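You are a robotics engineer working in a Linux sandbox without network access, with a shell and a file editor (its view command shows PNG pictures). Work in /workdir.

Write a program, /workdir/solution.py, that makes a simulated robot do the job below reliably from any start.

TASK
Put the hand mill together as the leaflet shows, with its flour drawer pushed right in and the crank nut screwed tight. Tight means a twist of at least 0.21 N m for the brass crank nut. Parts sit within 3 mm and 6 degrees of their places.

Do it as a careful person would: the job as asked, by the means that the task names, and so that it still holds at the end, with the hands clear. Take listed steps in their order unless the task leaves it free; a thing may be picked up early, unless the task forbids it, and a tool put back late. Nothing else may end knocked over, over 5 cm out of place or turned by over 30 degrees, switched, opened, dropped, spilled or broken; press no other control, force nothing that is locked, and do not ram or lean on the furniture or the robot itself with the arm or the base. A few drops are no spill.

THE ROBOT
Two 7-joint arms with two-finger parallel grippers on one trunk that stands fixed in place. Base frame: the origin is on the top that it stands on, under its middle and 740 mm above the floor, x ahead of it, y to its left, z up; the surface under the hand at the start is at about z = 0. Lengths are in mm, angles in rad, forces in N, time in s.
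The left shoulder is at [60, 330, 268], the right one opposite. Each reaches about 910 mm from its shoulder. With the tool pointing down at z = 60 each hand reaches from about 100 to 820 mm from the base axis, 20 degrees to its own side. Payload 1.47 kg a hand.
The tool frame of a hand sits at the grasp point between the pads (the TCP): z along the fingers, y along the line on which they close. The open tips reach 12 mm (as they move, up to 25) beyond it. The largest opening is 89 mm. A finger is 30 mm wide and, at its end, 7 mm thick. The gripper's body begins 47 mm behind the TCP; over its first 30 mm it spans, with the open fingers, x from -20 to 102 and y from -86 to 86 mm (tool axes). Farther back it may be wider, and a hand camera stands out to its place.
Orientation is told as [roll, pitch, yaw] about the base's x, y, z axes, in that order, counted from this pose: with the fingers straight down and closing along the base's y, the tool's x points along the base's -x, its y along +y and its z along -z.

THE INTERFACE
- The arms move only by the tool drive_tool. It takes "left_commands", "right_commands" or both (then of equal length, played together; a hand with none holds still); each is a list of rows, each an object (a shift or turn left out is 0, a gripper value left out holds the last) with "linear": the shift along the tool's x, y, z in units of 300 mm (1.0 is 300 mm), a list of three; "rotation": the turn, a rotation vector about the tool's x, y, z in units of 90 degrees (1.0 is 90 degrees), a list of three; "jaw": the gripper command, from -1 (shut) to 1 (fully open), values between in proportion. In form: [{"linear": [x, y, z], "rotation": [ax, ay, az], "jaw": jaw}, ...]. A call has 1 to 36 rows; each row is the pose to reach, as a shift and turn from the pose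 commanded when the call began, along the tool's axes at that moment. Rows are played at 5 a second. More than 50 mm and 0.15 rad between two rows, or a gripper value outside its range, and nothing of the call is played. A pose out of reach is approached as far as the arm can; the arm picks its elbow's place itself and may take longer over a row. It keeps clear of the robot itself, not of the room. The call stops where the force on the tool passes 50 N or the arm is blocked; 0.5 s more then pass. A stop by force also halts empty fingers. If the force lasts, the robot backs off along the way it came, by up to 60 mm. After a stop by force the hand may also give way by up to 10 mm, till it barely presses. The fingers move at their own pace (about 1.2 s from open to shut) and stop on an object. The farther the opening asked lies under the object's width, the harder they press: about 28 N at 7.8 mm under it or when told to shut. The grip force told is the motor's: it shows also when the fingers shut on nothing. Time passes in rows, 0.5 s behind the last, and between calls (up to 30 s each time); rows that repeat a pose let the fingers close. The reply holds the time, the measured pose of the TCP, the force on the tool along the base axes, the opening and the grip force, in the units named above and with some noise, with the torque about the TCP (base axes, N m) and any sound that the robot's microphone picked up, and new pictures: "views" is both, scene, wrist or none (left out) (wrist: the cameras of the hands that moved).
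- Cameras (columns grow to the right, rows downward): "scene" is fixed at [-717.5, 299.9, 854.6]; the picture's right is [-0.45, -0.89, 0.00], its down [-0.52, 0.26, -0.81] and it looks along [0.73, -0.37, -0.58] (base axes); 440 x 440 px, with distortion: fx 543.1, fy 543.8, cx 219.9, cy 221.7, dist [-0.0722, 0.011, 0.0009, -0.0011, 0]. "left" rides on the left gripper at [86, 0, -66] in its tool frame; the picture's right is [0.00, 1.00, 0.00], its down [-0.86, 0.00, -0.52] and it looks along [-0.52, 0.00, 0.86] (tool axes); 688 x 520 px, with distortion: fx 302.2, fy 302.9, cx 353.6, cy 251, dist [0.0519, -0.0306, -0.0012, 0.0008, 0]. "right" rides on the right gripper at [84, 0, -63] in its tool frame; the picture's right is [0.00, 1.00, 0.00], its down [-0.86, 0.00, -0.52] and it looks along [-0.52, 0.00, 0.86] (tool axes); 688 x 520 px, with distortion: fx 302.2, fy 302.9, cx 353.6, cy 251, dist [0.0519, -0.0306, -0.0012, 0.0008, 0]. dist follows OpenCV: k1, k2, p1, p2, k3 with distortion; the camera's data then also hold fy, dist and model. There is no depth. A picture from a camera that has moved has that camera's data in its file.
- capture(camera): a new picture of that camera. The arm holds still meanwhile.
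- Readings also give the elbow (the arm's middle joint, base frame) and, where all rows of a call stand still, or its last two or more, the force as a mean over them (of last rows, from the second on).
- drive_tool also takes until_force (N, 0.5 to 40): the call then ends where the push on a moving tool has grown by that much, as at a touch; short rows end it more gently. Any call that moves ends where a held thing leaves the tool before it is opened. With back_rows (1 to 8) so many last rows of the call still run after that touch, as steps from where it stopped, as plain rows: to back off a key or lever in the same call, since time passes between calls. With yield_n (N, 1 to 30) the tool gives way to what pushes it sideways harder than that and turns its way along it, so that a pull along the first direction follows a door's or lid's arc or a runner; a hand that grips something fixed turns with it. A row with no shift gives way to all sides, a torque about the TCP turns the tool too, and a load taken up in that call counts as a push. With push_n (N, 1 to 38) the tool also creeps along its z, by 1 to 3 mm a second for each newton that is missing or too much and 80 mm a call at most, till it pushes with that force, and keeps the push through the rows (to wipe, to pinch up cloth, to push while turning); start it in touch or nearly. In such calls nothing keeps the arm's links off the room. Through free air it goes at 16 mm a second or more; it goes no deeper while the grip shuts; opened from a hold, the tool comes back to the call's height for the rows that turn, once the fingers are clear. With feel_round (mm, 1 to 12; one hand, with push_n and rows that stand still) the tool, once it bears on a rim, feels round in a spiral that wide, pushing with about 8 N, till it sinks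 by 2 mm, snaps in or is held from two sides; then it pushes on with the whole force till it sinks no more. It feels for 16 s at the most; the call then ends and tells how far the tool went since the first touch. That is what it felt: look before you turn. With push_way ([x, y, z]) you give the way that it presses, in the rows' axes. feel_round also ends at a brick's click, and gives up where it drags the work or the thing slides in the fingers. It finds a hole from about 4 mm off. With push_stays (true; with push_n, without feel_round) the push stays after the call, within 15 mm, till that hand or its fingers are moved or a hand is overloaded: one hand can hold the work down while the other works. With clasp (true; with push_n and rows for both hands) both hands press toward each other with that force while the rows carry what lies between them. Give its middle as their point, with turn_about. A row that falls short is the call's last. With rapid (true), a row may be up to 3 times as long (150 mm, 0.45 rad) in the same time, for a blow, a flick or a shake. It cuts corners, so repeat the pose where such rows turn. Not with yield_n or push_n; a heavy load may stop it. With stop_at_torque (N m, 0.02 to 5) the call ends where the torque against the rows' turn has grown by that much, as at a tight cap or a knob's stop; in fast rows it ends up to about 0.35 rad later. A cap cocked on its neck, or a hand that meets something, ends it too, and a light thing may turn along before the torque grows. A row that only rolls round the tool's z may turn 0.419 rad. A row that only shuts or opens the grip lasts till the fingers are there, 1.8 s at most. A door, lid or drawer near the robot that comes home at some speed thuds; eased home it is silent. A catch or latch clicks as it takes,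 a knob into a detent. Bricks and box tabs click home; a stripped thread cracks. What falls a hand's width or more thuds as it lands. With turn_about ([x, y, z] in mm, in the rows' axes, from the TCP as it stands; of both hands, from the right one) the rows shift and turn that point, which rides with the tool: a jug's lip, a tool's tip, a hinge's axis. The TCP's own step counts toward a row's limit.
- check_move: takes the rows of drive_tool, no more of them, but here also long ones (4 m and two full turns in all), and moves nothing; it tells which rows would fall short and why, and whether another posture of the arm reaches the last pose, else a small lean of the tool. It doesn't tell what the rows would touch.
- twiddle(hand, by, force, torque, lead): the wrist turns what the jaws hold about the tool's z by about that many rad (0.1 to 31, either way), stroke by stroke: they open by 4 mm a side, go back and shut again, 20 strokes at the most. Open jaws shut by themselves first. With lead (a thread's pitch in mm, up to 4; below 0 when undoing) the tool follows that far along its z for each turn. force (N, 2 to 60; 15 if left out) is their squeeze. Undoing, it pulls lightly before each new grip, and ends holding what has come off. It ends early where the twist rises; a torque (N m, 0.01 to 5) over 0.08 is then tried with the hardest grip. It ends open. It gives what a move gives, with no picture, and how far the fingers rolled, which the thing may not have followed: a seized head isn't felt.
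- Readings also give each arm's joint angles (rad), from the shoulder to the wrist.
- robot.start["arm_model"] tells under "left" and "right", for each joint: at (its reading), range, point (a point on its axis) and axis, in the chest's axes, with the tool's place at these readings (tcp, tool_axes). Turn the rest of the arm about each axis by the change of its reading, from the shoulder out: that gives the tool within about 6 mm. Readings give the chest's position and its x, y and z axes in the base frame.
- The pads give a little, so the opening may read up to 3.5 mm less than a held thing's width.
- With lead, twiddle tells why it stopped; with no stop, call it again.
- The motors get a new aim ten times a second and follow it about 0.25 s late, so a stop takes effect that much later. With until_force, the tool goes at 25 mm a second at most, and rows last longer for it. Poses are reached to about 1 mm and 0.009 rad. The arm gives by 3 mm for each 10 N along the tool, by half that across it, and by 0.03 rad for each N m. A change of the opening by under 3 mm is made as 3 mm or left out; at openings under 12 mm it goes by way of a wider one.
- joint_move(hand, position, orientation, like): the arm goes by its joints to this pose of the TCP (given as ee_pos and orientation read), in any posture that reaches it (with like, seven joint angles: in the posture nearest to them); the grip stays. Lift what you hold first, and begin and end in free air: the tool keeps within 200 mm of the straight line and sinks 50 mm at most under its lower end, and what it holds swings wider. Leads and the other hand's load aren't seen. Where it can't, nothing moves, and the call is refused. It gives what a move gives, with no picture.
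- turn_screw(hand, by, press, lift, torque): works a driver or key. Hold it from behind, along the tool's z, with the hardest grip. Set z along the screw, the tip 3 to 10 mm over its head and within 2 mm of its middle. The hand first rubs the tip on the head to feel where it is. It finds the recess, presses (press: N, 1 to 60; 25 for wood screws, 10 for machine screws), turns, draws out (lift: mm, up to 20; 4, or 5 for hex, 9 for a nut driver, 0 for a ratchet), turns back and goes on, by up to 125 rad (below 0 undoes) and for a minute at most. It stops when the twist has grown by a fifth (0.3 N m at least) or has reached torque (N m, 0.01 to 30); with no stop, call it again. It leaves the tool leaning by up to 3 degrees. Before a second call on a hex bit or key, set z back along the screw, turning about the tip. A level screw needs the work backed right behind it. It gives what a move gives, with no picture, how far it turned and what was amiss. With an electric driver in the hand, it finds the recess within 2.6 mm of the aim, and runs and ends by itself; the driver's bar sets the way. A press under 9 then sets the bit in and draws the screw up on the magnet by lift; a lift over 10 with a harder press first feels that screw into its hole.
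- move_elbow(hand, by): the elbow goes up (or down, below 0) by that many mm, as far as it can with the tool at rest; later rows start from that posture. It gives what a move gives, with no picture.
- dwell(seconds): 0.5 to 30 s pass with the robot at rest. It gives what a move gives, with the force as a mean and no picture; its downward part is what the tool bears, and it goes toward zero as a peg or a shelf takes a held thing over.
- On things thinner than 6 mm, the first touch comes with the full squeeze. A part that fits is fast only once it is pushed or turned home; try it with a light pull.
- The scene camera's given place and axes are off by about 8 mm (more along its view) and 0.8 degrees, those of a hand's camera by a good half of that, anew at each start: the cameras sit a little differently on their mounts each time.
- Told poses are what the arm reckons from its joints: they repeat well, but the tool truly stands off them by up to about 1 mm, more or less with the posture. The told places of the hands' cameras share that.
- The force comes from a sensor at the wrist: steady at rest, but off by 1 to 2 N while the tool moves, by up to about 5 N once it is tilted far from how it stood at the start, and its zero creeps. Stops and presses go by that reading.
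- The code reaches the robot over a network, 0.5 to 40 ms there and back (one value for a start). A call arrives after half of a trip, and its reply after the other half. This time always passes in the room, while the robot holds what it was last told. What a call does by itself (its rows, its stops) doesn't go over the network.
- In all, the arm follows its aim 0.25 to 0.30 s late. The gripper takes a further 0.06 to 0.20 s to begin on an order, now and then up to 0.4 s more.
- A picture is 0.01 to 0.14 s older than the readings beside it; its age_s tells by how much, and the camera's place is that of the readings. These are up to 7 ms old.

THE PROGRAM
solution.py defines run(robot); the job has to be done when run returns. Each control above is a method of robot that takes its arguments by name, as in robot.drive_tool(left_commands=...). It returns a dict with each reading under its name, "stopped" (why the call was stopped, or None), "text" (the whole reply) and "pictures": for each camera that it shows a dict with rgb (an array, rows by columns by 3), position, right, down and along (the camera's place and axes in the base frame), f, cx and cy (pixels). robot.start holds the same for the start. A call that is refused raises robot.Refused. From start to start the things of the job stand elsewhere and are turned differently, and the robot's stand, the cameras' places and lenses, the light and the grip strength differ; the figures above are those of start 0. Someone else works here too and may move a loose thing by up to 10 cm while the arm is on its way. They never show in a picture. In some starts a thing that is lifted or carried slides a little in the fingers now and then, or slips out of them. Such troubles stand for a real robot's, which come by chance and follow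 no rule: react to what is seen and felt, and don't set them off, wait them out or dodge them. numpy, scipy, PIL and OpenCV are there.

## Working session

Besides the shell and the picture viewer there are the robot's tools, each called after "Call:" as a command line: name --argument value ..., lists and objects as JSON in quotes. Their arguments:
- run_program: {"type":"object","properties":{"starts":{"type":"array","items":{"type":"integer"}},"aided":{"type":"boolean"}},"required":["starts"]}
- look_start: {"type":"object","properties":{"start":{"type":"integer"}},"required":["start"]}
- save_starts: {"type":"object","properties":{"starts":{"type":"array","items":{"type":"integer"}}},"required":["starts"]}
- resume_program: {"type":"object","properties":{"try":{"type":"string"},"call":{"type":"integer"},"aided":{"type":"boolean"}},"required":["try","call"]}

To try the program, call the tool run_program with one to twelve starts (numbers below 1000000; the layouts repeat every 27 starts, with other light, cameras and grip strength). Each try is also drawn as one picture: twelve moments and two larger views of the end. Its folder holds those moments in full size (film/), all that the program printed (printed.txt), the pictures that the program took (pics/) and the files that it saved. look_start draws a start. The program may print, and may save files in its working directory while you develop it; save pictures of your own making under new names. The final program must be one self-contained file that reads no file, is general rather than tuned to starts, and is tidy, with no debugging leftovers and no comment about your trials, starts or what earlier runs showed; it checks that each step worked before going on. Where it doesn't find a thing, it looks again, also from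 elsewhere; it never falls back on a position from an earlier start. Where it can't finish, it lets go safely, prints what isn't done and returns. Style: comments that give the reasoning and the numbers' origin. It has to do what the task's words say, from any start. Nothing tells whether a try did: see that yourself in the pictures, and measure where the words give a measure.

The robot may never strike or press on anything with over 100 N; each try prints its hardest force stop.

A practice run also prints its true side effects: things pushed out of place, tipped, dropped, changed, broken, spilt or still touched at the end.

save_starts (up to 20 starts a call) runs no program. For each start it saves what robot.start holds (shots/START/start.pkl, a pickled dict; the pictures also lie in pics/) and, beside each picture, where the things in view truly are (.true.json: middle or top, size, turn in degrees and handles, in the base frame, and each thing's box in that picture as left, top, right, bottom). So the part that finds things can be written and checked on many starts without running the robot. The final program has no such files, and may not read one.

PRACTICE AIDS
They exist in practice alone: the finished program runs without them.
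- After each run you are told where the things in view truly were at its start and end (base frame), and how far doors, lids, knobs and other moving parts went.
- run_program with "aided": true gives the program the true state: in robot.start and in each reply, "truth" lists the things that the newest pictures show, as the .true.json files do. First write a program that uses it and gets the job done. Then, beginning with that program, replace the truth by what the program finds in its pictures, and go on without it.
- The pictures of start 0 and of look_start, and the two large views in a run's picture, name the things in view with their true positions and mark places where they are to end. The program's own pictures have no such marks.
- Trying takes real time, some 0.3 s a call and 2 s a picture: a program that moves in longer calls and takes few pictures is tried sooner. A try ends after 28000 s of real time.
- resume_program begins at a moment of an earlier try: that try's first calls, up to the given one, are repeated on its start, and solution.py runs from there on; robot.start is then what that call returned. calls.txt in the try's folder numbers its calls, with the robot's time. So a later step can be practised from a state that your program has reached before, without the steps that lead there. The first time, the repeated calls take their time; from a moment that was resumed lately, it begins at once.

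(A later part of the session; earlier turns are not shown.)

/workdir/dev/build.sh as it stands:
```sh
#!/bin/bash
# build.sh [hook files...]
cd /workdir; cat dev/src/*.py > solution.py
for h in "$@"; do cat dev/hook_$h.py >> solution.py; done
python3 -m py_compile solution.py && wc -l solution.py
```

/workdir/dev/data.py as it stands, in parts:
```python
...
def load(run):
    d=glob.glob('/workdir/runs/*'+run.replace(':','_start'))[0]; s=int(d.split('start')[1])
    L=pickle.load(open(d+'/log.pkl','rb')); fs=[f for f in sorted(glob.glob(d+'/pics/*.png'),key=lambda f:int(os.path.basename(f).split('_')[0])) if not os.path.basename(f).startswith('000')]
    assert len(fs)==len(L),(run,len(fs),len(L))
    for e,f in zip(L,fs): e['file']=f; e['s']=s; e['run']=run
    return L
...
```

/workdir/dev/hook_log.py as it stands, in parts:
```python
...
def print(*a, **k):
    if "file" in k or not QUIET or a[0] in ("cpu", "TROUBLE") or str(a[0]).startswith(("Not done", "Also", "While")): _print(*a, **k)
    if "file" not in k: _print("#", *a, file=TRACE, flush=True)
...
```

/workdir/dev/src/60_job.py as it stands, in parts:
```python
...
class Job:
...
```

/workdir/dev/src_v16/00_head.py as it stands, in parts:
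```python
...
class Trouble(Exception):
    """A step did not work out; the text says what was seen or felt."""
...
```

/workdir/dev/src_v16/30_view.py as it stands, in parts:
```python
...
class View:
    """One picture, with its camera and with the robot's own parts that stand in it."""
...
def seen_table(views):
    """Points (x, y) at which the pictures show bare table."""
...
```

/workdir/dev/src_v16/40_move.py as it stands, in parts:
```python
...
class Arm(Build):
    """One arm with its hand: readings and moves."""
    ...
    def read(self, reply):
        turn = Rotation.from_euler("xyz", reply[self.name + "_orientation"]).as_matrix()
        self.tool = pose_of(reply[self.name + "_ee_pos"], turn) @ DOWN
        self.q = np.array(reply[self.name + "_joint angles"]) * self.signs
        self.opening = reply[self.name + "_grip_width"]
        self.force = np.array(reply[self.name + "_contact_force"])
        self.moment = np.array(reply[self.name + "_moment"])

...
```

View /workdir/runs/060_start225/film.png

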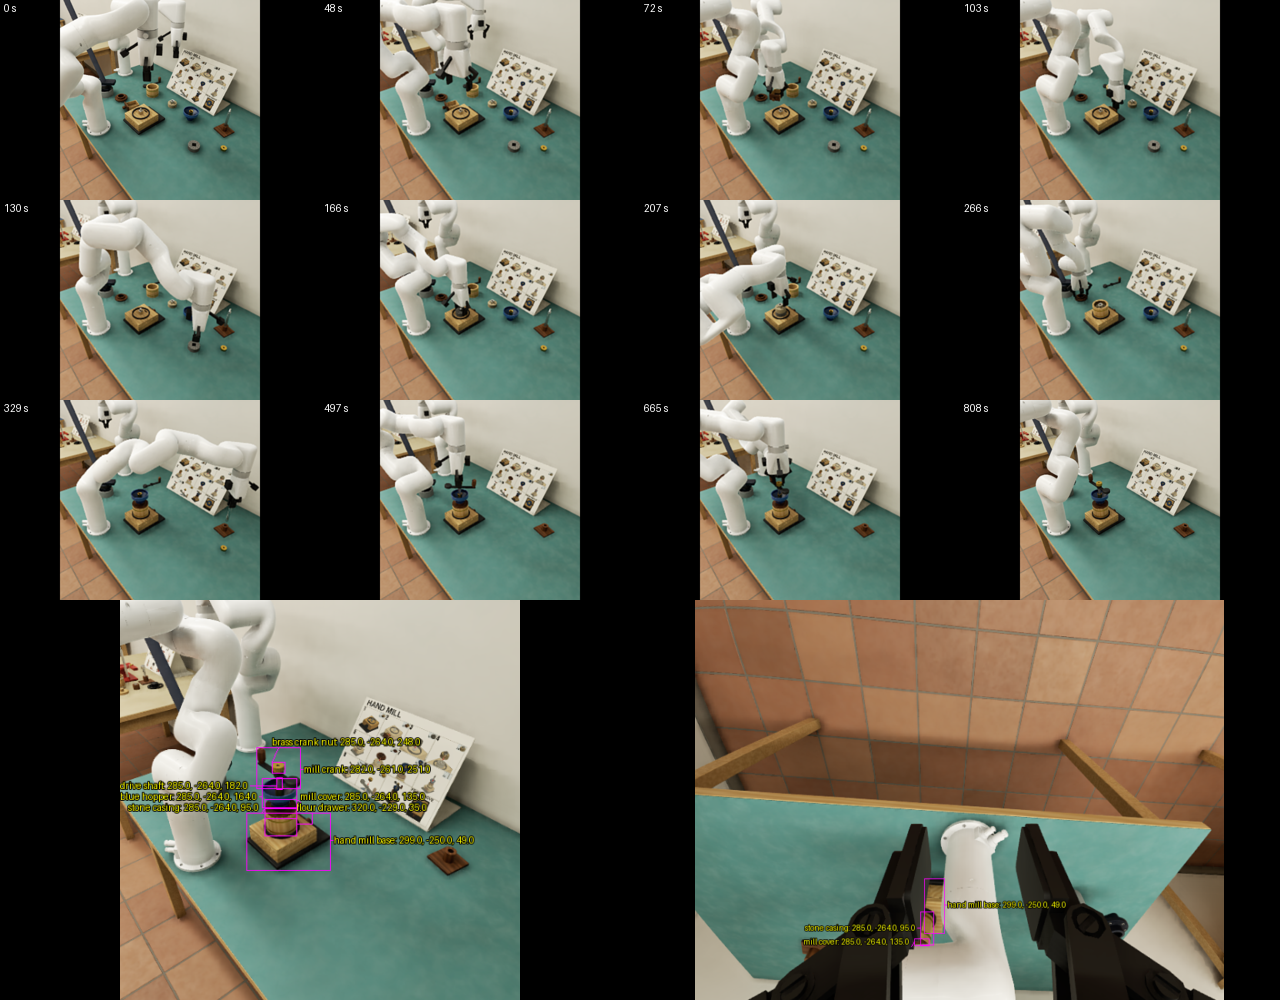

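View /workdir/runs/060_start205/film.png

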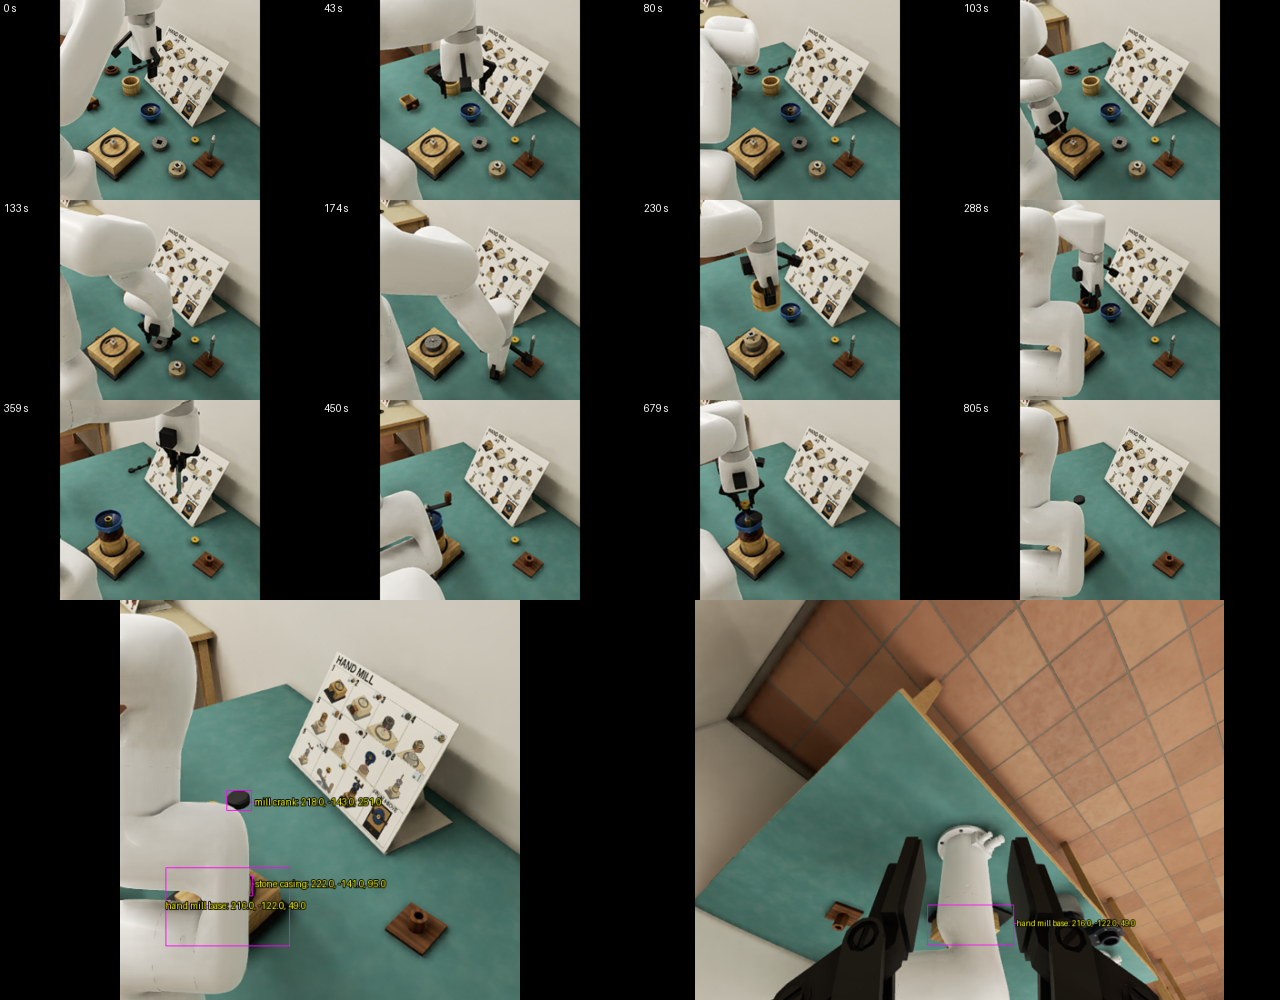

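```bash
cd /workdir; cat runs/060_start225/pics/311_left.json; echo; cat runs/060_start225/pics/305_right.json; echo; grep -n "MAST" dev/src/*.py | head; grep -n "^MAST" -B6 -A8 dev/src/*.py | cut -d: -f2- | cut -c1-170; sed -n 132,240p dev/src/40_move.py; sed -n 322,402p dev/src/40_move.py
```

```text
{"position": [282.7, 553.4, 744.5], "right": [0.6693, -0.5627, 0.4852], "down": [-0.5906, -0.7991, -0.1123], "along": [0.4509, -0.2115, -0.8671], "f": 302.2, "cx": 353.6, "cy": 251.0, "fy": 302.9, "dist": [0.0519, -0.0306, -0.0012, 0.0008, 0], "model": "radial", "age_s": 0.113}
{"position": [368.0, -253.3, 378.8], "right": [0.1038, -0.9946, 0.0023], "down": [-0.851, -0.0876, 0.5179], "along": [-0.5149, -0.0558, -0.8555], "f": 302.2, "cx": 353.6, "cy": 251.0, "fy": 302.9, "dist": [0.0519, -0.0306, -0.0012, 0.0008, 0], "model": "radial", "age_s": 0.119}
dev/src/10_kin.py:33:MAST = [drum(52, 0, 60), block(-105, 68, -32, 32, 60, 122), block(-200, -80, -65, 65, 770, 890),
dev/src/40_move.py:47:        solids = MAST + room.unknown
dev/src/50_room.py:152:        low = [(pose, size) for pose, size in MAST + feet + self.standing_solids() if pose[2, 3] - size[2] < 10]
dev/src/55_plan.py:123:        gap = Solids(MAST + self.room.standing_solids([thing])).distance(places + [0, 0, 8]).min(1) - radius
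dev/src/55_plan.py:144:        others, options = Solids(MAST + self.room.standing_solids([thing])), []
dev/src/10_kin.py-27-    + beads(2, (-52, 0, -60), (-45, -55, -45), 50, 2) + beads(2, (0, -60, 0), (0, 0, 0), 50, 2)
dev/src/10_kin.py-28-    + beads(3, (0, 60, 0), (-77, 60, 100), 48, 3) + beads(3, (-77, 10, 120), (-77, 0, 175), 46, 2)
dev/src/10_kin.py-29-    + beads(4, (0, 0, -125), (0, 0, -70), 43, 2) + beads(4, (0, -35, -10), (0, 35, -10), 45, 2)
dev/src/10_kin.py-30-    + beads(5, (-35, 0, 0), (-76, 0, -5), 47, 2) + beads(5, (-76, 0, 40), (-76, 0, 80), 43, 2))
dev/src/10_kin.py-31-
 foot, bracket, leaning pole and head.
33:MAST = [drum(52, 0, 60), block(-105, 68, -32, 32, 60, 122), block(-200, -80, -65, 65, 770, 890),
dev/src/10_kin.py-34-        (pose_of((-88, 0, 430), rot_y(-0.253)), drum(26, -345, 345)[1])]
dev/src/10_kin.py-35-
dev/src/10_kin.py-36-

 they swing on 55 mm links, 12 when open, 25 at most."""
dev/src/10_kin.py-39-    return np.sqrt(55.0 ** 2 - (opening / 2 - 8.9) ** 2) - 30.0
dev/src/10_kin.py-40-
dev/src/10_kin.py-41-
class Journey:
    """Finds postures between which an arm can go by its joints, from one posture to another."""

    def __init__(self, clearance, start, goal, slack):
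        self.clearance, self.arm, self.slack = clearance, clearance.arm, slack
        self.ends = np.array([start, goal])
        # An end that lies within one thing's margin is no excuse for entering another's.
        slacks = clearance.slacks(self.ends)
        self.end_slacks = np.minimum(slacks, slacks.min(1, keepdims=True).clip(0))

    def spare(self, q):
        """The slack asked for tapers toward the ends, which may lie close to things."""
        near = cdist(q * SWEEP, self.ends * SWEEP)[..., None]
        asked = np.minimum((self.end_slacks - 0.5 + 0.002 * self.slack * near).min(1), self.slack)
        return (self.clearance.slacks(q) - asked).min(1)

    @staticmethod
    def steps(a, b):
        return np.linspace(a, b, 3 + int(np.abs((b - a) * SWEEP).sum() / 25))

    def toll(self, a, b):
        """What a leg costs on top of its length."""
        q = self.steps(a, b)
        if self.spare(q[2::5]).min() < 0 or self.spare(q).min() < 0:
            return np.inf
        # A load is best carried no more tilted than it is at the ends.
        tilts = np.arccos(-self.arm.frames(np.r_[self.ends, q])[1][:, 6, 2, 2].clip(-1, 1))
        return 2500 * max(0.0, tilts.max() - tilts[:2].max() - 0.25) if self.arm.load else 0.0

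    def shortest(self, nodes):
        """The best route over way points, or None; a leg is tested only once a route wants it."""
        nodes = np.r_[self.ends, nodes[self.spare(nodes) >= 0]]
        length = cdist(nodes * SWEEP, nodes * SWEEP)
        cost, tested = length + length ** 2 / 3000 + 60, set()
        for _ in range(500):
            total, before = dijkstra(cost, indices=0, return_predecessors=True)
            if not np.isfinite(total[1]):
                break
            route = [1]
            while route[0]:
                route.insert(0, before[route[0]])
            legs = [leg for leg in zip(route, route[1:]) if leg not in tested]
            if not legs:
                return list(nodes[route])
            for a, b in legs:
                tested |= {(a, b), (b, a)}
                cost[a, b] = cost[b, a] = cost[a, b] + self.toll(nodes[a], nodes[b])
        return None

    def grow(self, tree, toward):
        """Adds a branch to a tree (a list of routes), as far as it is free; tells whether it got there."""
        route = tree[cdist([toward * SWEEP], [each[-1] * SWEEP for each in tree]).argmin()]
        q = self.steps(route[-1], toward)
        free = 1
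        while free < len(q) and self.spare(q[free:free + 3]).min() >= 0:
            free += 3
        if free > 1:
            tree.append(route + [q[:free][-1]])
        return free >= len(q)

    def explore(self, nodes):
        """For narrow ways: trees grow from both ends toward random postures till they meet."""
        trees, random = [[[end]] for end in self.ends], self.arm.random
        for count in range(1500):
            one, other = trees[count % 2], trees[1 - count % 2]
            middle = one[random.integers(len(one))][-1] if count % 4 < 2 else random.choice(nodes)
            size = len(one)
            self.grow(one, np.clip(middle + random.normal(0, 0.25, 7), self.arm.low + 0.1, self.arm.high - 0.1))
            if len(one) > size and self.grow(other, one[-1][-1]):
                route = trees[0][-1] + trees[1][-1][-2::-1]
                return self.shortest(np.array(route[1:-1])) or route
        return None

    def route(self):
        if self.toll(*self.ends) == 0:
            return list(self.ends)
        nodes = self.arm.way_points(*self.ends)
        return self.shortest(nodes) or (self.explore(nodes) if self.slack < TRAVEL_SLACK else None)


def between(start, goal, step, turn):
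    """Evenly spaced poses on the straight way from start to goal, without start."""
    six = six_of(inverse(start) @ goal)
    count = int(max(np.linalg.norm(six[:3]) / step, np.linalg.norm(six[3:]) / turn)) + 1
    return [start @ small_move(six * k / count) for k in range(1, count + 1)]


class Arm(Build):
    """One arm with its hand: readings and moves."""

    def __init__(self, name, robot, room):
        super().__init__(name, robot.start)
        self.robot, self.room = robot, room
        self.random = np.random.default_rng(1)
        self.load = self.hold = None  # the thing in the hand, and the grip on it
        self.read(robot.start)
        self.aim = self.tool  # the commanded pose, from which rows count
        self.home = self.q  # where it waits while the other arm works
        self.mount = np.zeros(6)
        self.camera = inverse(self.tool) @ told_pose(robot.start["pictures"][name])

    def read(self, reply):
        turn = Rotation.from_euler("xyz", reply[self.name + "_orientation"]).as_matrix()
        self.tool = pose_of(reply[self.name + "_ee_pos"], turn) @ DOWN
        self.q = np.array(reply[self.name + "_joint angles"]) * self.signs
        self.opening = reply[self.name + "_grip_width"]
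        self.force = np.array(reply[self.name + "_contact_force"])
        self.moment = np.array(reply[self.name + "_moment"])

    def rise(self, height):
        """Backs straight up, till hand and load are out of things and over that height, or room runs out."""
        clearance = self.clearance()
        lowest = (carried(self.aim, clearance.hand[:, :3])[:, 2] - clearance.hand[:, 3]).min()
        q, by = self.q, 0
        slack = min(clearance.of_postures(q[None])[0], 0)
        while by < max(height - lowest, 45) or (by < 150 and clearance.is_among_things(raised(self.aim, by))):
            options = self.postures(raised(self.aim, by + 15))
            q = options[cdist([q], options).argmin()] if len(options) else None
            # At first the fingers may still be round a thing.
            if q is None or (by >= 60 and clearance.of_postures(q[None])[0] < slack):
                break
            by += 15
        self.play(between(self.aim, raised(self.aim, by), 12, 1), until_force=15)

    def way_points(self, start, goal):
        """Postures to travel by: above both ends, and scattered over the arm's reach."""
        found = []
        for end in (start, goal):
            for height in (30, 70, 120, 180, 250):
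                options = self.postures(raised(self.tool_at(end), height))
                found += list(options[np.argsort(cdist([end], options)[0])[:1]])
        while len(found) < 170:
            place = self.random.uniform([-150, -650, -100], [650, 650, 170]) + self.shoulder
            options = self.postures(upright(*place, self.random.uniform(0, 7)) @ DOWN)
            if len(options):
                # Mostly easy postures, but some like those at the ends, should these be odd.
                like = (start, goal, None, None)[len(found) % 4]
                cost = (self.strain(options * [1, 1, 1, 1, 1, 1, 0]) if like is None
                        else cdist([like[:6]], options[:, :6])[0])
                q = options[cost.argmin()]
                share = np.linalg.norm((q - [start, goal])[:, :6] * SWEEP[:6], axis=1) + 1
                q[6] = (start[6] * share[1] + goal[6] * share[0]) / share.sum()
                q[6] = np.clip(q[6] + self.random.normal(0, 0.4), -2.8, 2.8)
                found.append(q)
        # Postures round the direct way, for where the arm has to change its build on the way.
        nearby = np.linspace(start, goal, 60) + self.random.normal(0, 0.3, (60, 7))
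        return np.r_[found, nearby[self.room_to_limits(nearby).min(1) > 0.1]]

    def try_travel(self, goal):
        """Goes to a posture by the joints, round all that is known to be in the way."""
        if self.clearance().is_among_things(self.aim):
            self.rise(0)
        for _ in range(3):
            routes = (Journey(self.clearance(), self.q, goal, slack).route() for slack in (TRAVEL_SLACK, 6))
            route = next(filter(None, routes), None)
            if not route:
                break
            # With the upper arm upright, two joints share one axis and may end otherwise than asked.
            if (all(self.leg(a, b) for a, b in zip(route, route[1:]))
                    or is_near(self.tool, self.tool_at(goal), 3, 0.03)):
                return True
        return False

    def travel(self, goal):
        if not self.try_travel(goal):
            raise Trouble(f"the {self.name} arm found no free way")

    def leg(self, start, goal):
        """joint_move takes another posture where the tool would stray 200 mm from the straight
        line or sink by 50 mm, so a leg is halved till it keeps well within that."""
        q = np.linspace(start, goal, 9)
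        places = self.frames(q)[0][:, 6]
        stray = np.linalg.norm(places - np.linspace(places[0], places[-1], 9), axis=1).max()
        sink = places[[0, -1], 2].min() - places[:, 2].min()
        hurried = self.load and np.linalg.norm(places[-1] - places[0]) > CARRY_LEG
        if stray > 80 or sink > 20 or np.abs(goal - start)[:6].max() > 1.2 or hurried:
            return self.leg(start, q[4]) and self.leg(q[4], goal)
        tool = self.tool_at(goal)
        turn = (tool @ DOWN)[:3, :3]
        yaw = np.arctan2(turn[1, 0], turn[0, 0])
        rest = rot_z(-yaw) @ turn
        angles = np.array([np.arctan2(-rest[1, 2], rest[1, 1]), np.arctan2(-rest[2, 0], rest[0, 0]), yaw])
        try:
            reply = self.call("joint_move", tool, hand=self.name, position=tool[:3, 3].tolist(),
                              orientation=angles.tolist(), like=(goal * self.signs).tolist())
        except self.robot.Refused:
            return False
        if reply["stopped"]:
            raise Trouble(f"the {self.name} arm met something on its way")
        return np.abs(self.q - goal).max() < 0.3
```

View /workdir/runs/060_start225/pics/311_left.png

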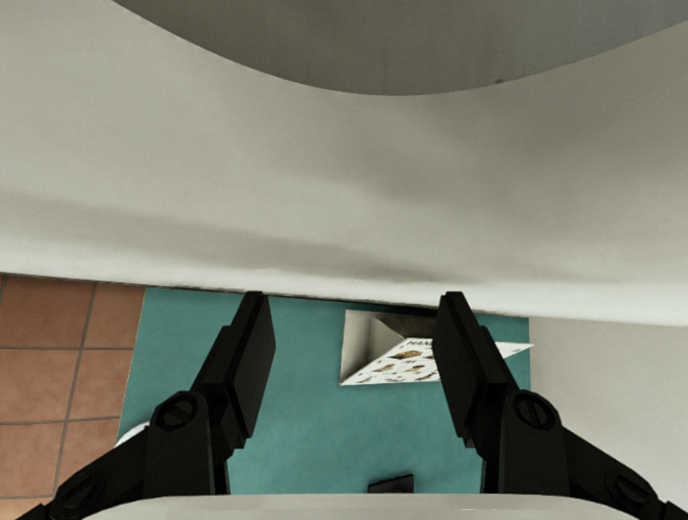

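```bash
cd /workdir; grep -n "walls" dev/src/*.py; grep -n "def find_wall" -B3 -A48 dev/src/50_room.py; grep -n "def survey" -A42 dev/src/50_room.py; cat dev/t_wall.py | head -30
```

```text
dev/src/20_parts.py:89:        under, walls, *sides = UNDERSIDES[self.name]
dev/src/20_parts.py:92:                              + [edge for wall in walls for edge in outline_of_wall(eye, *wall)])
dev/src/22_mill.py:78:# For parts that have fallen: the edges that show from below, and the round walls whose outlines
dev/src/40_move.py:62:        self.walls = room.walls
dev/src/40_move.py:77:                  -(centres[..., :2] @ self.walls[:, :2].T + self.walls[:, 2]) - grown - 15,
dev/src/50_room.py:50:        self.update_walls()
dev/src/50_room.py:67:    def update_walls(self):
dev/src/50_room.py:74:        self.walls = lines[lines[:, 0] > 0.3]
dev/src/50_room.py:295:        self.update_walls()
288:    def survey(self):
289-        for arm in sorted(self.arms, key=lambda arm: -arm.mirror * arm.tool[1, 3]):
290-            self.go_to_lookout(arm, (320, -230 * arm.mirror))
291-        rounds = [self.look_round(arm) for arm in self.arms]
292-        for views in rounds:
293-            calibrate_by_fingers(views)
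294-            self.overview += views
295-        self.update_walls()
296-        for arm in self.arms:
297-            self.choose_home(arm)
298-        # The fingers tell little about a camera's tilt; the plainest things, found by colour, do.
299-        chart = self.chart(self.overview, 5)
300-        for name in ("base", "casing", "drawer", "cover", "runner stone", "bed stone", "crank", "nut"):
301-            self.things[name].pose = max(self.guesses(self.things[name], chart), key=first, default=(0, None))[1]
302-        self.calibrate(rounds)
303-        shaft = self.things["shaft"]
304-        self.find([thing for thing in self.things.values() if thing is not shaft], self.overview)
305-        self.calibrate(rounds)
306-        shaft.pose = self.things["holder"].pose @ IN_HOLDER
307-        self.unknown = []
308-
309-    def choose_home(self, arm):
310-        """The arm waits drawn in, high up and turned away from the middle of the table."""
311-        clearance = arm.clearance()
312-        for bearing in np.radians([90, 110, 70, 130, 50, 150, 30]) * -arm.mirror:
313-            place = arm.shoulder + rot_z(bearing) @ [290, 0, LOOKOUT_HEIGHT - arm.shoulder[2]]
314-            options = arm.postures(upright(*place, bearing + np.pi) @ DOWN)
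315-            arm.home = options[arm.strain(options).argmin()]
316-            if clearance.of_postures(arm.home[None])[0] > TRAVEL_SLACK:
317-                return
318-        arm.home = arm.q
319-
320-    def make_way_for(self, arm):
321-        other = self.other(arm)
322-        if not other.load and not is_near(other.tool, other.tool_at(other.home), 10, 0.1):
323-            other.travel(other.home)
324-
325-
326-def finger_sighting(views):
327-    """The fingers are the one thing that stays dark in all pictures of a hand's camera."""
328-    view = copy.copy(views[0])
329-    view.smooth = np.max([each.smooth for each in views], axis=0)
330-    view.sight = np.full_like(view.sight, 1e4)
exec(open('/workdir/dev/common.py').read())
for s in range(27):
    st=pickle.load(open(f'shots/{s}/start.pkl','rb')); A=[Arm(h,FakeRobot(st),None) for h in('left','right')]
    sp=[a.spheres(a.q,hand_spheres(a.opening)) for a in A]; C=np.concatenate([c for c,r in sp]); r=np.concatenate([r for c,r in sp])
    V=[View(p,np.zeros(6),(C,r)) for p in st['pictures'].values()]
    free=np.concatenate([C[:,:2]+r[:,None]*[np.cos(a),np.sin(a)] for a in np.arange(8)*np.pi/4])
    W=find_walls(V,free); T=truth_of(s); L=T.get('mill leaflet')
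    if not L: continue
    a=np.radians(L['yaw']+90); n=np.array([np.cos(a),np.sin(a)]); t=np.array([-n[1],n[0]]); c=np.array(L['centre'][:2])
    def reach(p):
        k=W[:,:2]@n; m=k>1e-3; return (-(W[m,:2]@p+W[m,2])/k[m]).min()
    print(s,L['yaw'],'reach behind leaflet centre at -400,0,400:',[round(reach(c+u*t)) for u in(-400,0,400)],'shoulder L/R',[round(-(W[:,:2]@a.shoulder[:2]+W[:,2]).max()) for a in A],len(W))
```

```bash
cd /workdir; sed -n 1,76p dev/src/50_room.py; sed -n 76,92p dev/src/50_room.py; grep -n "def go_to_lookout" -A45 dev/src/50_room.py; ls runs/060_start225/pics | head -30; cat dev/common.py | head -40
```

```text
# ---------------------------------------------------------------------------------------------
# The room: what is where
# ---------------------------------------------------------------------------------------------
LOOKOUT_HEIGHT = 335.0  # the open fingers then pass 58 mm over the tallest thing, the leaflet
CLOSE_LOOK = 140.0  # from that far over a part, a pixel is 0.75 mm
LOOKOUT_TURNS = np.radians([-135, -45, 45, 135])  # of the last joint: four pictures all round
LOOKOUTS = [(560, -150), (560, 150), (380, -520), (380, 520), (200, -130), (200, 130)]
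FOUND = 0.5  # of a thing that is there, 0.7 to 1 of the marks agree
SURE = 0.7
GLIMPSED = 0.35  # enough where a thing was felt or seen a moment ago
# Large things first: they tell what they hide, and where nothing else can stand.
SEARCH_ORDER = ["leaflet", "base", "casing", "hopper", "holder", "cover", "drawer", "runner stone",
                "bed stone", "crank", "nut", "shaft"]


def moves(x=0, y=0, z=0, yaw=0, step=1.5, turn=0.03):
    """All moves up to so far either way, on a grid."""
    axes = [each * np.arange(-int(limit / each), int(limit / each) + 1)
            for limit, each in zip((x, y, z, yaw), (step, step, step, turn))]
    return np.array([upright(*move) for move in product(*axes)])


def searches_for(thing, reach):
    """For a thing on the table that may be reach mm off."""
    if thing.name == "leaflet":
        return [moves(y=reach, yaw=0.13, step=2, turn=0.01), moves(x=150, step=2)]
    if thing.name.endswith("stone"):
        # Its outline does not tell how its square is turned.
        return [moves(reach, reach, step=reach / 8), moves(yaw=0.8)]
    return [moves(reach, reach, yaw=0.07 * bool(thing.symmetry), step=reach / 8, turn=0.07)]


def any_way_up(thing):
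    """The deviations that a fit may make for a fallen part, about its middle."""
    return [3, 3, 3, 4 / thing.radius, 4 / thing.radius, 0.2]


class Room:
    def __init__(self, robot):
        self.robot = robot
        self.things = mill_things()
        self.arms = [Arm(name, robot, self) for name in ("right", "left")]
        self.last_arm = self.arms[0]
        pictures = robot.start["pictures"]
        self.overview = [arm.view_of(pictures[arm.name]) for arm in self.arms]
        self.scene = View(pictures["scene"], None, np.zeros(6), self.robot_spheres())
        self.been = np.zeros((0, 2))
        self.update_walls()
        # Till the things are found, anything up to the leaflet's height may stand anywhere.
        self.unknown = [block(210, 1200, -900, 900, 0, 263)]

    def other(self, arm):
        return self.arms[arm is self.arms[0]]

    def robot_spheres(self):
        mast = np.array(beads(0, (0, 0, 25), (0, 0, 85), 60, 2) + beads(0, (-5, 0, 110), (-170, 0, 750), 30, 22))
        # A camera that sits far back sees the front edge of its gripper's body.
        edge = [(12, y, -57.5, 10) for y in range(-40, 41, 8)]
        # The spheres bulge out of the pads, and would hide the thin shaft between them.
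        parts = [arm.spheres(arm.q, np.r_[hand_spheres(max(arm.opening, 19 * bool(arm.load))), edge])
                 for arm in self.arms]
        parts.append((mast[:, 1:4], mast[:, 4]))
        return tuple(np.concatenate(arrays) for arrays in zip(*parts))

    def update_walls(self):
        """The wall stands behind the table, so it lies outside the convex hull of all the table
        that was seen and of the places where the arms were. A line is (nx, ny, d)."""
        self.table = seen_table(self.overview + [self.scene])
        self.table_edges = ConvexHull(self.table).equations
        self.been = np.r_[self.been, self.robot_spheres()[0][:, :2]]
        lines = ConvexHull(np.r_[self.table, self.been]).equations
        self.walls = lines[lines[:, 0] > 0.3]

    def standing(self, without=()):
    def standing(self, without=()):
        return [thing for thing in self.things.values()
                if thing.pose is not None and not thing.held and thing not in without]

    def standing_solids(self, without=()):
        return [solid for thing in self.standing(without) for solid in placed(thing.pose, thing.solids)]

    def holder_of(self, thing):
        return next((arm for arm in self.arms if arm.load is thing), None)

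    def pose_now(self, thing):
        return self.holder_of(thing).tool @ thing.in_hand if thing.held else thing.pose

    def place_of(self, thing):
        return self.pose_now(thing)[:3, 3]

    # --- Measuring ---------------------------------------------------------------------------
257:    def go_to_lookout(self, arm, wanted, height=LOOKOUT_HEIGHT):
258-        """Takes the hand as near to a place over the table as it can turn all round there."""
259-        clearance = arm.clearance()
260-        places = np.concatenate([grid_points(np.arange(60, 700, 40.0), np.arange(-600, 601, 40.0), z).reshape(-1, 3)
261-                                 for z in np.arange(height, max(height + 60, LOOKOUT_HEIGHT + 30), 60)])
262-        for place in places[np.argsort(np.linalg.norm(places - [*wanted, height], axis=1))[:600]]:
263-            x, y, _ = place - arm.shoulder
264-            options = arm.postures(upright(*place, np.arctan2(y, x) + np.pi) @ DOWN)
265-            if len(options) and arm.strain(options).min() < 1:
266-                turning = np.tile(options[arm.strain(options).argmin()], (13, 1))
267-                turning[:, 6] = np.linspace(LOOKOUT_TURNS[0], LOOKOUT_TURNS[-1], 13)
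268-                if clearance.of_postures(turning).min() > TRAVEL_SLACK:
269-                    return arm.try_travel(turning[0 if arm.q[6] < 0 else -1])
270-        return False
271-
272-    def look_round(self, arm):
273-        """Pictures from where the hand is, with the last joint turned as far round as there is room."""
274-        views, clearance = [], arm.clearance()
275-        for turn in LOOKOUT_TURNS[::1 if arm.q[6] < 0 else -1]:
276-            goal = np.r_[arm.q[:6], turn]
277-            if abs(arm.q[6] - turn) < 0.1 or (clearance.of_postures(np.linspace(arm.q, goal, 20)).min() > 5
278-                                              and arm.leg(arm.q, goal)):
279-                views.append(arm.look())
280-        return views or [arm.look()]
281-
282-    def look_from(self, place, height=LOOKOUT_HEIGHT):
283-        """The pictures that the nearer free hand takes over a place, if it gets there."""
284-        arm = min(self.arms, key=lambda arm: (bool(arm.load), np.linalg.norm(arm.shoulder[:2] - place)))
285-        self.make_way_for(arm)
286-        return self.look_round(arm) if self.go_to_lookout(arm, place, height) else []
287-
288-    def survey(self):
289-        for arm in sorted(self.arms, key=lambda arm: -arm.mirror * arm.tool[1, 3]):
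290-            self.go_to_lookout(arm, (320, -230 * arm.mirror))
291-        rounds = [self.look_round(arm) for arm in self.arms]
292-        for views in rounds:
293-            calibrate_by_fingers(views)
294-            self.overview += views
295-        self.update_walls()
296-        for arm in self.arms:
297-            self.choose_home(arm)
298-        # The fingers tell little about a camera's tilt; the plainest things, found by colour, do.
299-        chart = self.chart(self.overview, 5)
300-        for name in ("base", "casing", "drawer", "cover", "runner stone", "bed stone", "crank", "nut"):
301-            self.things[name].pose = max(self.guesses(self.things[name], chart), key=first, default=(0, None))[1]
302-        self.calibrate(rounds)
000_left.json
000_left.png
000_right.json
000_right.png
000_scene.json
000_scene.png
003_right.json
003_right.png
006_right.json
006_right.png
008_right.json
008_right.png
011_right.json
011_right.png
012_left.json
012_left.png
014_left.json
014_left.png
017_left.json
017_left.png
019_left.json
019_left.png
030_left.json
030_left.png
036_left.json
036_left.png
043_left.json
043_left.png
055_left.json
055_left.png
import sys,glob,pickle,json,time,os; sys.path.insert(0,'/workdir/dev')
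exec(''.join(open(f).read() for f in sorted(glob.glob('/workdir/dev/'+os.environ.get('SRC','src')+'/*.py'))))
from mont import mont
np.set_printoptions(suppress=True,linewidth=200,precision=2)
class FakeRobot:
    def __init__(s,start): s.start=start
def truth_of(s):
    T={}
    for c in ('scene','left','right'):
        for t in json.load(open(f'/workdir/shots/{s%27}/pics/000_{c}.true.json'))['things']: T[t['name']]=t
    return T
def tool_of(d,n): return pose_of(d[n+'_ee_pos'],Rotation.from_euler('xyz',d[n+'_orientation']).as_matrix())@DOWN
def view_of(d,mounts,n=None,bare=False):
    n=n or list(d['pictures'])[0]
    tool=tool_of(d,n); h=hand_spheres(d[n+'_grip_width'])
    if bare: h=h[:0]
    return View(d['pictures'][n],tool,mounts[n],(carried(tool,h[:,:3]),h[:,3]))
def draw(sightings,scale=3,pad=25,gain=1.0):
    v=sightings[0].view
    px=np.concatenate([s.expected(s.pose)[0] for s in sightings if len(s.edges)] or [np.array([[344,260.]])])
    x0,y0=np.maximum(px.min(0)-pad,0).astype(int); x1,y1=(px.max(0)+pad).astype(int)
    im=np.clip(v.smooth[y0:y1,x0:x1,::-1]*gain,0,255).astype(np.uint8)
    if scale>20: scale=scale/max(im.shape[:2])
    im=cv2.resize(im,None,fx=scale,fy=scale,interpolation=cv2.INTER_CUBIC)
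    for s in sightings:
        if not len(s.edges): continue
        p,_=s.expected(s.pose)
        ok=(np.abs(s.misses()[0])<1)&(s.weight>0.1) if hasattr(s,'found') else np.zeros(len(p),bool)
        for q,o in zip(p,ok):
            cv2.circle(im,tuple((((q-[x0,y0]+0.5)*scale-0.5)*16).round().astype(int)),20,(0,255,0) if o else (255,0,255),-1,cv2.LINE_AA,4)
    return im
def finger_fit(views):
    import copy
    v=copy.copy(views[0]); v.smooth=np.max([w.smooth for w in views],0); v.rgb=v.smooth; v.sight=np.full_like(v.sight,1e4)
    f=open_fingers(); s=Sighting(v,f)
    q=fit([s],{f:RIGID},reaches=(40,25,12,6,3),calibrate=True)
    return s,q
def rectify(v,pose,z,half,res=0.2,cx=0,cy=0,grid=10,gain=1):
    xs=np.arange(-half,half,res)
    P=grid_points(xs+cx,xs+cy,z).transpose(1,0,2)[::-1]
```

```bash
cd /workdir; grep -n "def seen_table" -A28 dev/src/*.py | cut -d- -f3-; grep -n "^class View" -A36 dev/src/30_view.py; cat > dev/t_w2.py <<'EOF'
exec(open('/workdir/dev/common.py').read())
from PIL import Image
def pic(f):
    d=json.load(open(f[:-4]+'.json')); d['rgb']=np.array(Image.open(f).convert('RGB')); return d
def table_of(run):
    fs=sorted(glob.glob(f'/workdir/runs/{run}/pics/*.png'))[:11]
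    V=[View(pic(f),None,np.zeros(6),(np.array([[0,0,-999.]]),np.array([1.]))) for f in fs]
    return V,seen_table(V)
if __name__=='__main__':
  for run in sys.argv[1:]:
    V,T=table_of(run); h=ConvexHull(T); print(run,h.equations[h.equations[:,0]>0.3].round(2).tolist()); print(T[h.vertices].round().tolist())
EOF
cd dev; python3 t_w2.py 060_start225
```

```text
dev/src/30_view.py:113:def seen_table(views):
    """Points (x, y) at which the pictures show bare table."""
    xs, ys = np.arange(-300, 1300, 6.0), np.arange(-1200, 1200, 6.0)
    points = grid_points(xs, ys, 0)
    table = np.zeros(points.shape[:2], np.uint8)
    for view in views:
        # At a flat angle a small error of the camera moves a point far.
        eye = view.pose[:3, 3]
        steep = np.linalg.norm(points - eye, axis=-1) < 2.2 * eye[2]
        table |= steep & (view.sample(np.float32(view.table), view.project(points)) > 0.9)
    table = cv2.morphologyEx(table, cv2.MORPH_OPEN, np.ones((7, 7), np.uint8))
    # Gaps that things and arms leave are bridged; stray green in the room is left out.
    _, patches = cv2.connectedComponents(cv2.dilate(table, np.ones((13, 13), np.uint8)))
    main = np.bincount(patches[table > 0], minlength=1).argmax()
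    return points[(table > 0) & (patches == main), :2]
26:class View:
27-    """One picture, with its camera and with the robot's own parts that stand in it."""
28-
29-    def __init__(self, picture, tool, mount, robot_spheres):
30-        """mount: the camera's error (shift, rotation vector), shared by all its pictures."""
31-        self.smooth = cv2.GaussianBlur(np.asarray(picture["rgb"], np.float32), (0, 0), 0.7)
32-        self.tool = tool
33-        self.told = told_pose(picture)
34-        self.mount = mount
35-        self.focal = np.array([picture["f"], picture.get("fy", picture["f"])])
36-        self.middle = np.array([picture["cx"], picture["cy"]])
37-        self.distortion = picture.get("dist", np.zeros(5))
38-        self.robot_spheres = robot_spheres
39-        self.draw_robot()
40-        red, green, blue = cv2.split(self.smooth)
41-        # The table is the only large thing in the room that is blue-green.
42-        self.table = ((green > 1.15 * red + 3) & (blue > red + 2) & (green > 0.9 * blue)
43-                      & (green > 25))
44-        self.likenesses = {}
45-
46-    def likeness(self, material):
47-        """For each pixel, from 0 to 255, how much it looks like a material."""
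48-        if material not in self.likenesses:
49-            table = np.median(self.smooth[self.table], axis=0) if self.table.any() else 100
50-            red, green, blue = cv2.split(np.log((self.smooth + 8) / np.float32(table + 8)))
51-            lit, shaded, stray = COLOURS[material]
52-            scale = np.float32([3.5, 1, 1]) * np.float32(stray)
53-            colour = (cv2.merge([(red + green + blue) / 3, red - green, blue - green]) - np.float32(lit)) / scale
54-            way = np.float32(np.subtract(shaded, lit)) / scale
55-            off = colour - (colour @ way / (way @ way)).clip(0, 1)[..., None] * way
56-            self.likenesses[material] = np.uint8(255 / (1 + (off ** 2).sum(-1) ** 2))
57-        return self.likenesses[material]
58-
59-    @property
60-    def pose(self):
61-        return self.told @ small_move(self.mount)
62-
060_start225 [[1.0, -0.0, -1086.0], [0.71, -0.71, -1047.93], [0.69, -0.72, -1049.17], [0.73, 0.68, -611.72], [0.74, -0.68, -1051.92], [0.73, -0.68, -1050.28], [0.71, 0.71, -589.73], [0.71, 0.7, -590.02]]
[[1086.0, -372.0], [1086.0, -264.0], [996.0, -168.0], [456.0, 378.0], [264.0, 570.0], [222.0, 570.0], [-90.0, 264.0], [-288.0, 66.0], [-300.0, 48.0], [-300.0, -72.0], [-246.0, -138.0], [-204.0, -186.0], [318.0, -708.0], [534.0, -906.0], [570.0, -906.0], [696.0, -786.0], [798.0, -684.0], [1020.0, -444.0]]
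```

```bash
cd /workdir/dev; cat > hook_legs.py <<'EOF'
_call3 = Arm.call
def _call4(self, control, aim, **k):
    q0 = self.q
    try: return _call3(self, control, aim, **k)
    finally:
        if control == "joint_move":
            want = np.array(k["like"]) * self.signs
            _print("   LEG", self.name, q0.round(2), "want", want.round(2), "got", self.q.round(2), "ODD" if np.abs(self.q - want).max() > 0.3 else "", self.robot.last["text"].split("\nleft_ee")[0][:300].replace("\n", "|") if np.abs(self.q - want).max() > 0.3 else "", file=TRACE, flush=True)
Arm.call = _call4
def _no(self, *a): raise Trouble("enough")
_tw = Job.twist_nut
Job.twist_nut = _no
_persist = Job.persist
def _persist2(self, step):
    if step.name == "nut":
        global _print
        old = print
        def stop(*a, **k):
            if a and "enough" in str(a[0]): raise SystemExit
            old(*a, **k)
        globals()["print"] = stop
    try: _persist(self, step)
    finally:
        if step.name == "nut": globals()["print"] = old
Job.persist = _persist2
EOF
./build.sh log legs; grep -h "leg<" ../runs/05[08]_*/trace.txt | wc -l; python3 - <<'EOF'
import glob,re
# longest joint moves in the logged runs
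for f in sorted(glob.glob('/workdir/runs/060_*/calls.txt')):
    L=[l.split() for l in open(f)]
    out=[(int(b[0]),round(float(b[1])-float(a[1]),1),a[3][0]) for a,b in zip(L,L[1:]) if b[3]=='joint_move' and float(b[1])-float(a[1])>4.5]
    print(f[-22:],out)
EOF
```

```text
3172 solution.py
1294
060_start200/calls.txt [(19, 27.6, 'c'), (86, 6.3, 'c'), (123, 5.1, 'c'), (168, 4.7, 'c'), (195, 5.9, 'c')]
060_start205/calls.txt [(17, 24.6, 'c')]
060_start210/calls.txt [(18, 25.0, 'c'), (30, 25.7, 'c'), (204, 7.0, 'c'), (307, 27.7, 'c')]
060_start215/calls.txt [(17, 28.5, 'c'), (386, 4.7, 'c')]
060_start220/calls.txt [(18, 24.0, 'c'), (33, 30.8, 'c')]
060_start225/calls.txt [(17, 28.7, 'c'), (267, 6.0, 'd'), (394, 4.6, 'c')]
```

Call:
run_program --starts '[225,252]' --aided true

```text
start 225: the program ran to its end; ended at 714 s after 331 calls; force stops 1, the hardest at 50 N; side effects: none; picture: runs/061_start225/film.png
truly, at the start (base frame, mm): hand mill base middle [299.0, -250.0, 49.0], turned 135.0 degrees; flour drawer middle [198.0, -143.0, 20.0], turned -58.0 degrees; grey bed stone middle [566.0, -430.0, 12.0], turned 84.0 degrees; beige runner stone middle [458.0, -95.0, 20.0], turned 157.0 degrees; stone casing middle [320.0, 22.0, 33.0], turned -45.0 degrees; mill cover middle [117.0, -49.0, 14.0], turned 48.0 degrees; blue hopper middle [563.0, -215.0, 30.0], turned -41.0 degrees; drive shaft middle [743.0, -299.0, 80.0], turned -57.0 degrees; mill crank middle [304.0, 154.0, 23.0], turned 37.0 degrees; brass crank nut middle [710.0, -432.0, 9.0], turned -179.0 degrees; mill leaflet middle [628.0, 38.0, 133.0], turned -46.0 degrees
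truly, at the end (base frame, mm): hand mill base middle [299.0, -250.0, 49.0], turned 135.0 degrees; flour drawer middle [320.0, -228.0, 35.0], turned 135.0 degrees; beige runner stone middle [285.0, -264.0, 106.0], turned -21.0 degrees; stone casing middle [285.0, -264.0, 95.0], turned -90.0 degrees; mill cover middle [285.0, -263.0, 135.0], turned 71.0 degrees; blue hopper middle [285.0, -264.0, 164.0], turned -41.0 degrees; drive shaft middle [285.0, -264.0, 182.0], turned 66.0 degrees; mill crank middle [281.0, -262.0, 251.0], turned 156.0 degrees; brass crank nut middle [285.0, -264.0, 248.0], turned 16.0 degrees
While fitting the runner stone: the fingers did not get round the runner stone.
TROUBLE ->  runner stone [ 400. -139.    0.] err [-1.  2.  0.] tilt 0/0 call 107
While fitting the nut: the left arm met something on its way.
SystemExit
cpu 41 calls 331 pics 66 MB 470

start 252: the program ran to its end; ended at 698 s after 332 calls; force stops 0; side effects: none; picture: runs/061_start252/film.png
truly, at the start (base frame, mm): hand mill base middle [299.0, -250.0, 49.0], turned 135.0 degrees; flour drawer middle [198.0, -143.0, 20.0], turned -58.0 degrees; grey bed stone middle [566.0, -430.0, 12.0], turned 84.0 degrees; beige runner stone middle [458.0, -95.0, 20.0], turned 157.0 degrees; stone casing middle [320.0, 22.0, 33.0], turned -45.0 degrees; mill cover middle [117.0, -49.0, 14.0], turned 48.0 degrees; blue hopper middle [563.0, -215.0, 30.0], turned -41.0 degrees; drive shaft middle [743.0, -299.0, 80.0], turned -57.0 degrees; mill crank middle [304.0, 154.0, 23.0], turned 37.0 degrees; brass crank nut middle [710.0, -432.0, 9.0], turned -179.0 degrees; mill leaflet middle [628.0, 38.0, 133.0], turned -46.0 degrees; shaft holder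 middle [743.0, -299.0, 20.0], turned -57.0 degrees
truly, at the end (base frame, mm): hand mill base middle [299.0, -250.0, 49.0], turned 135.0 degrees; flour drawer middle [320.0, -228.0, 35.0], turned 135.0 degrees; beige runner stone middle [286.0, -264.0, 106.0], turned -21.0 degrees; stone casing middle [285.0, -265.0, 95.0], turned -23.0 degrees; mill cover middle [285.0, -264.0, 135.0], turned -176.0 degrees; blue hopper middle [286.0, -264.0, 164.0], turned -41.0 degrees; drive shaft middle [286.0, -264.0, 182.0], turned 66.0 degrees; mill crank middle [281.0, -262.0, 251.0], turned 156.0 degrees; brass crank nut middle [286.0, -264.0, 248.0], turned -9.0 degrees
While fitting the bed stone: the fingers did not get round the bed stone.
TROUBLE ->  bed stone [ 574. -528.    0.] err [1. 0. 0.] tilt 0/0 call 77
SystemExit
cpu 43 calls 332 pics 69 MB 451
```

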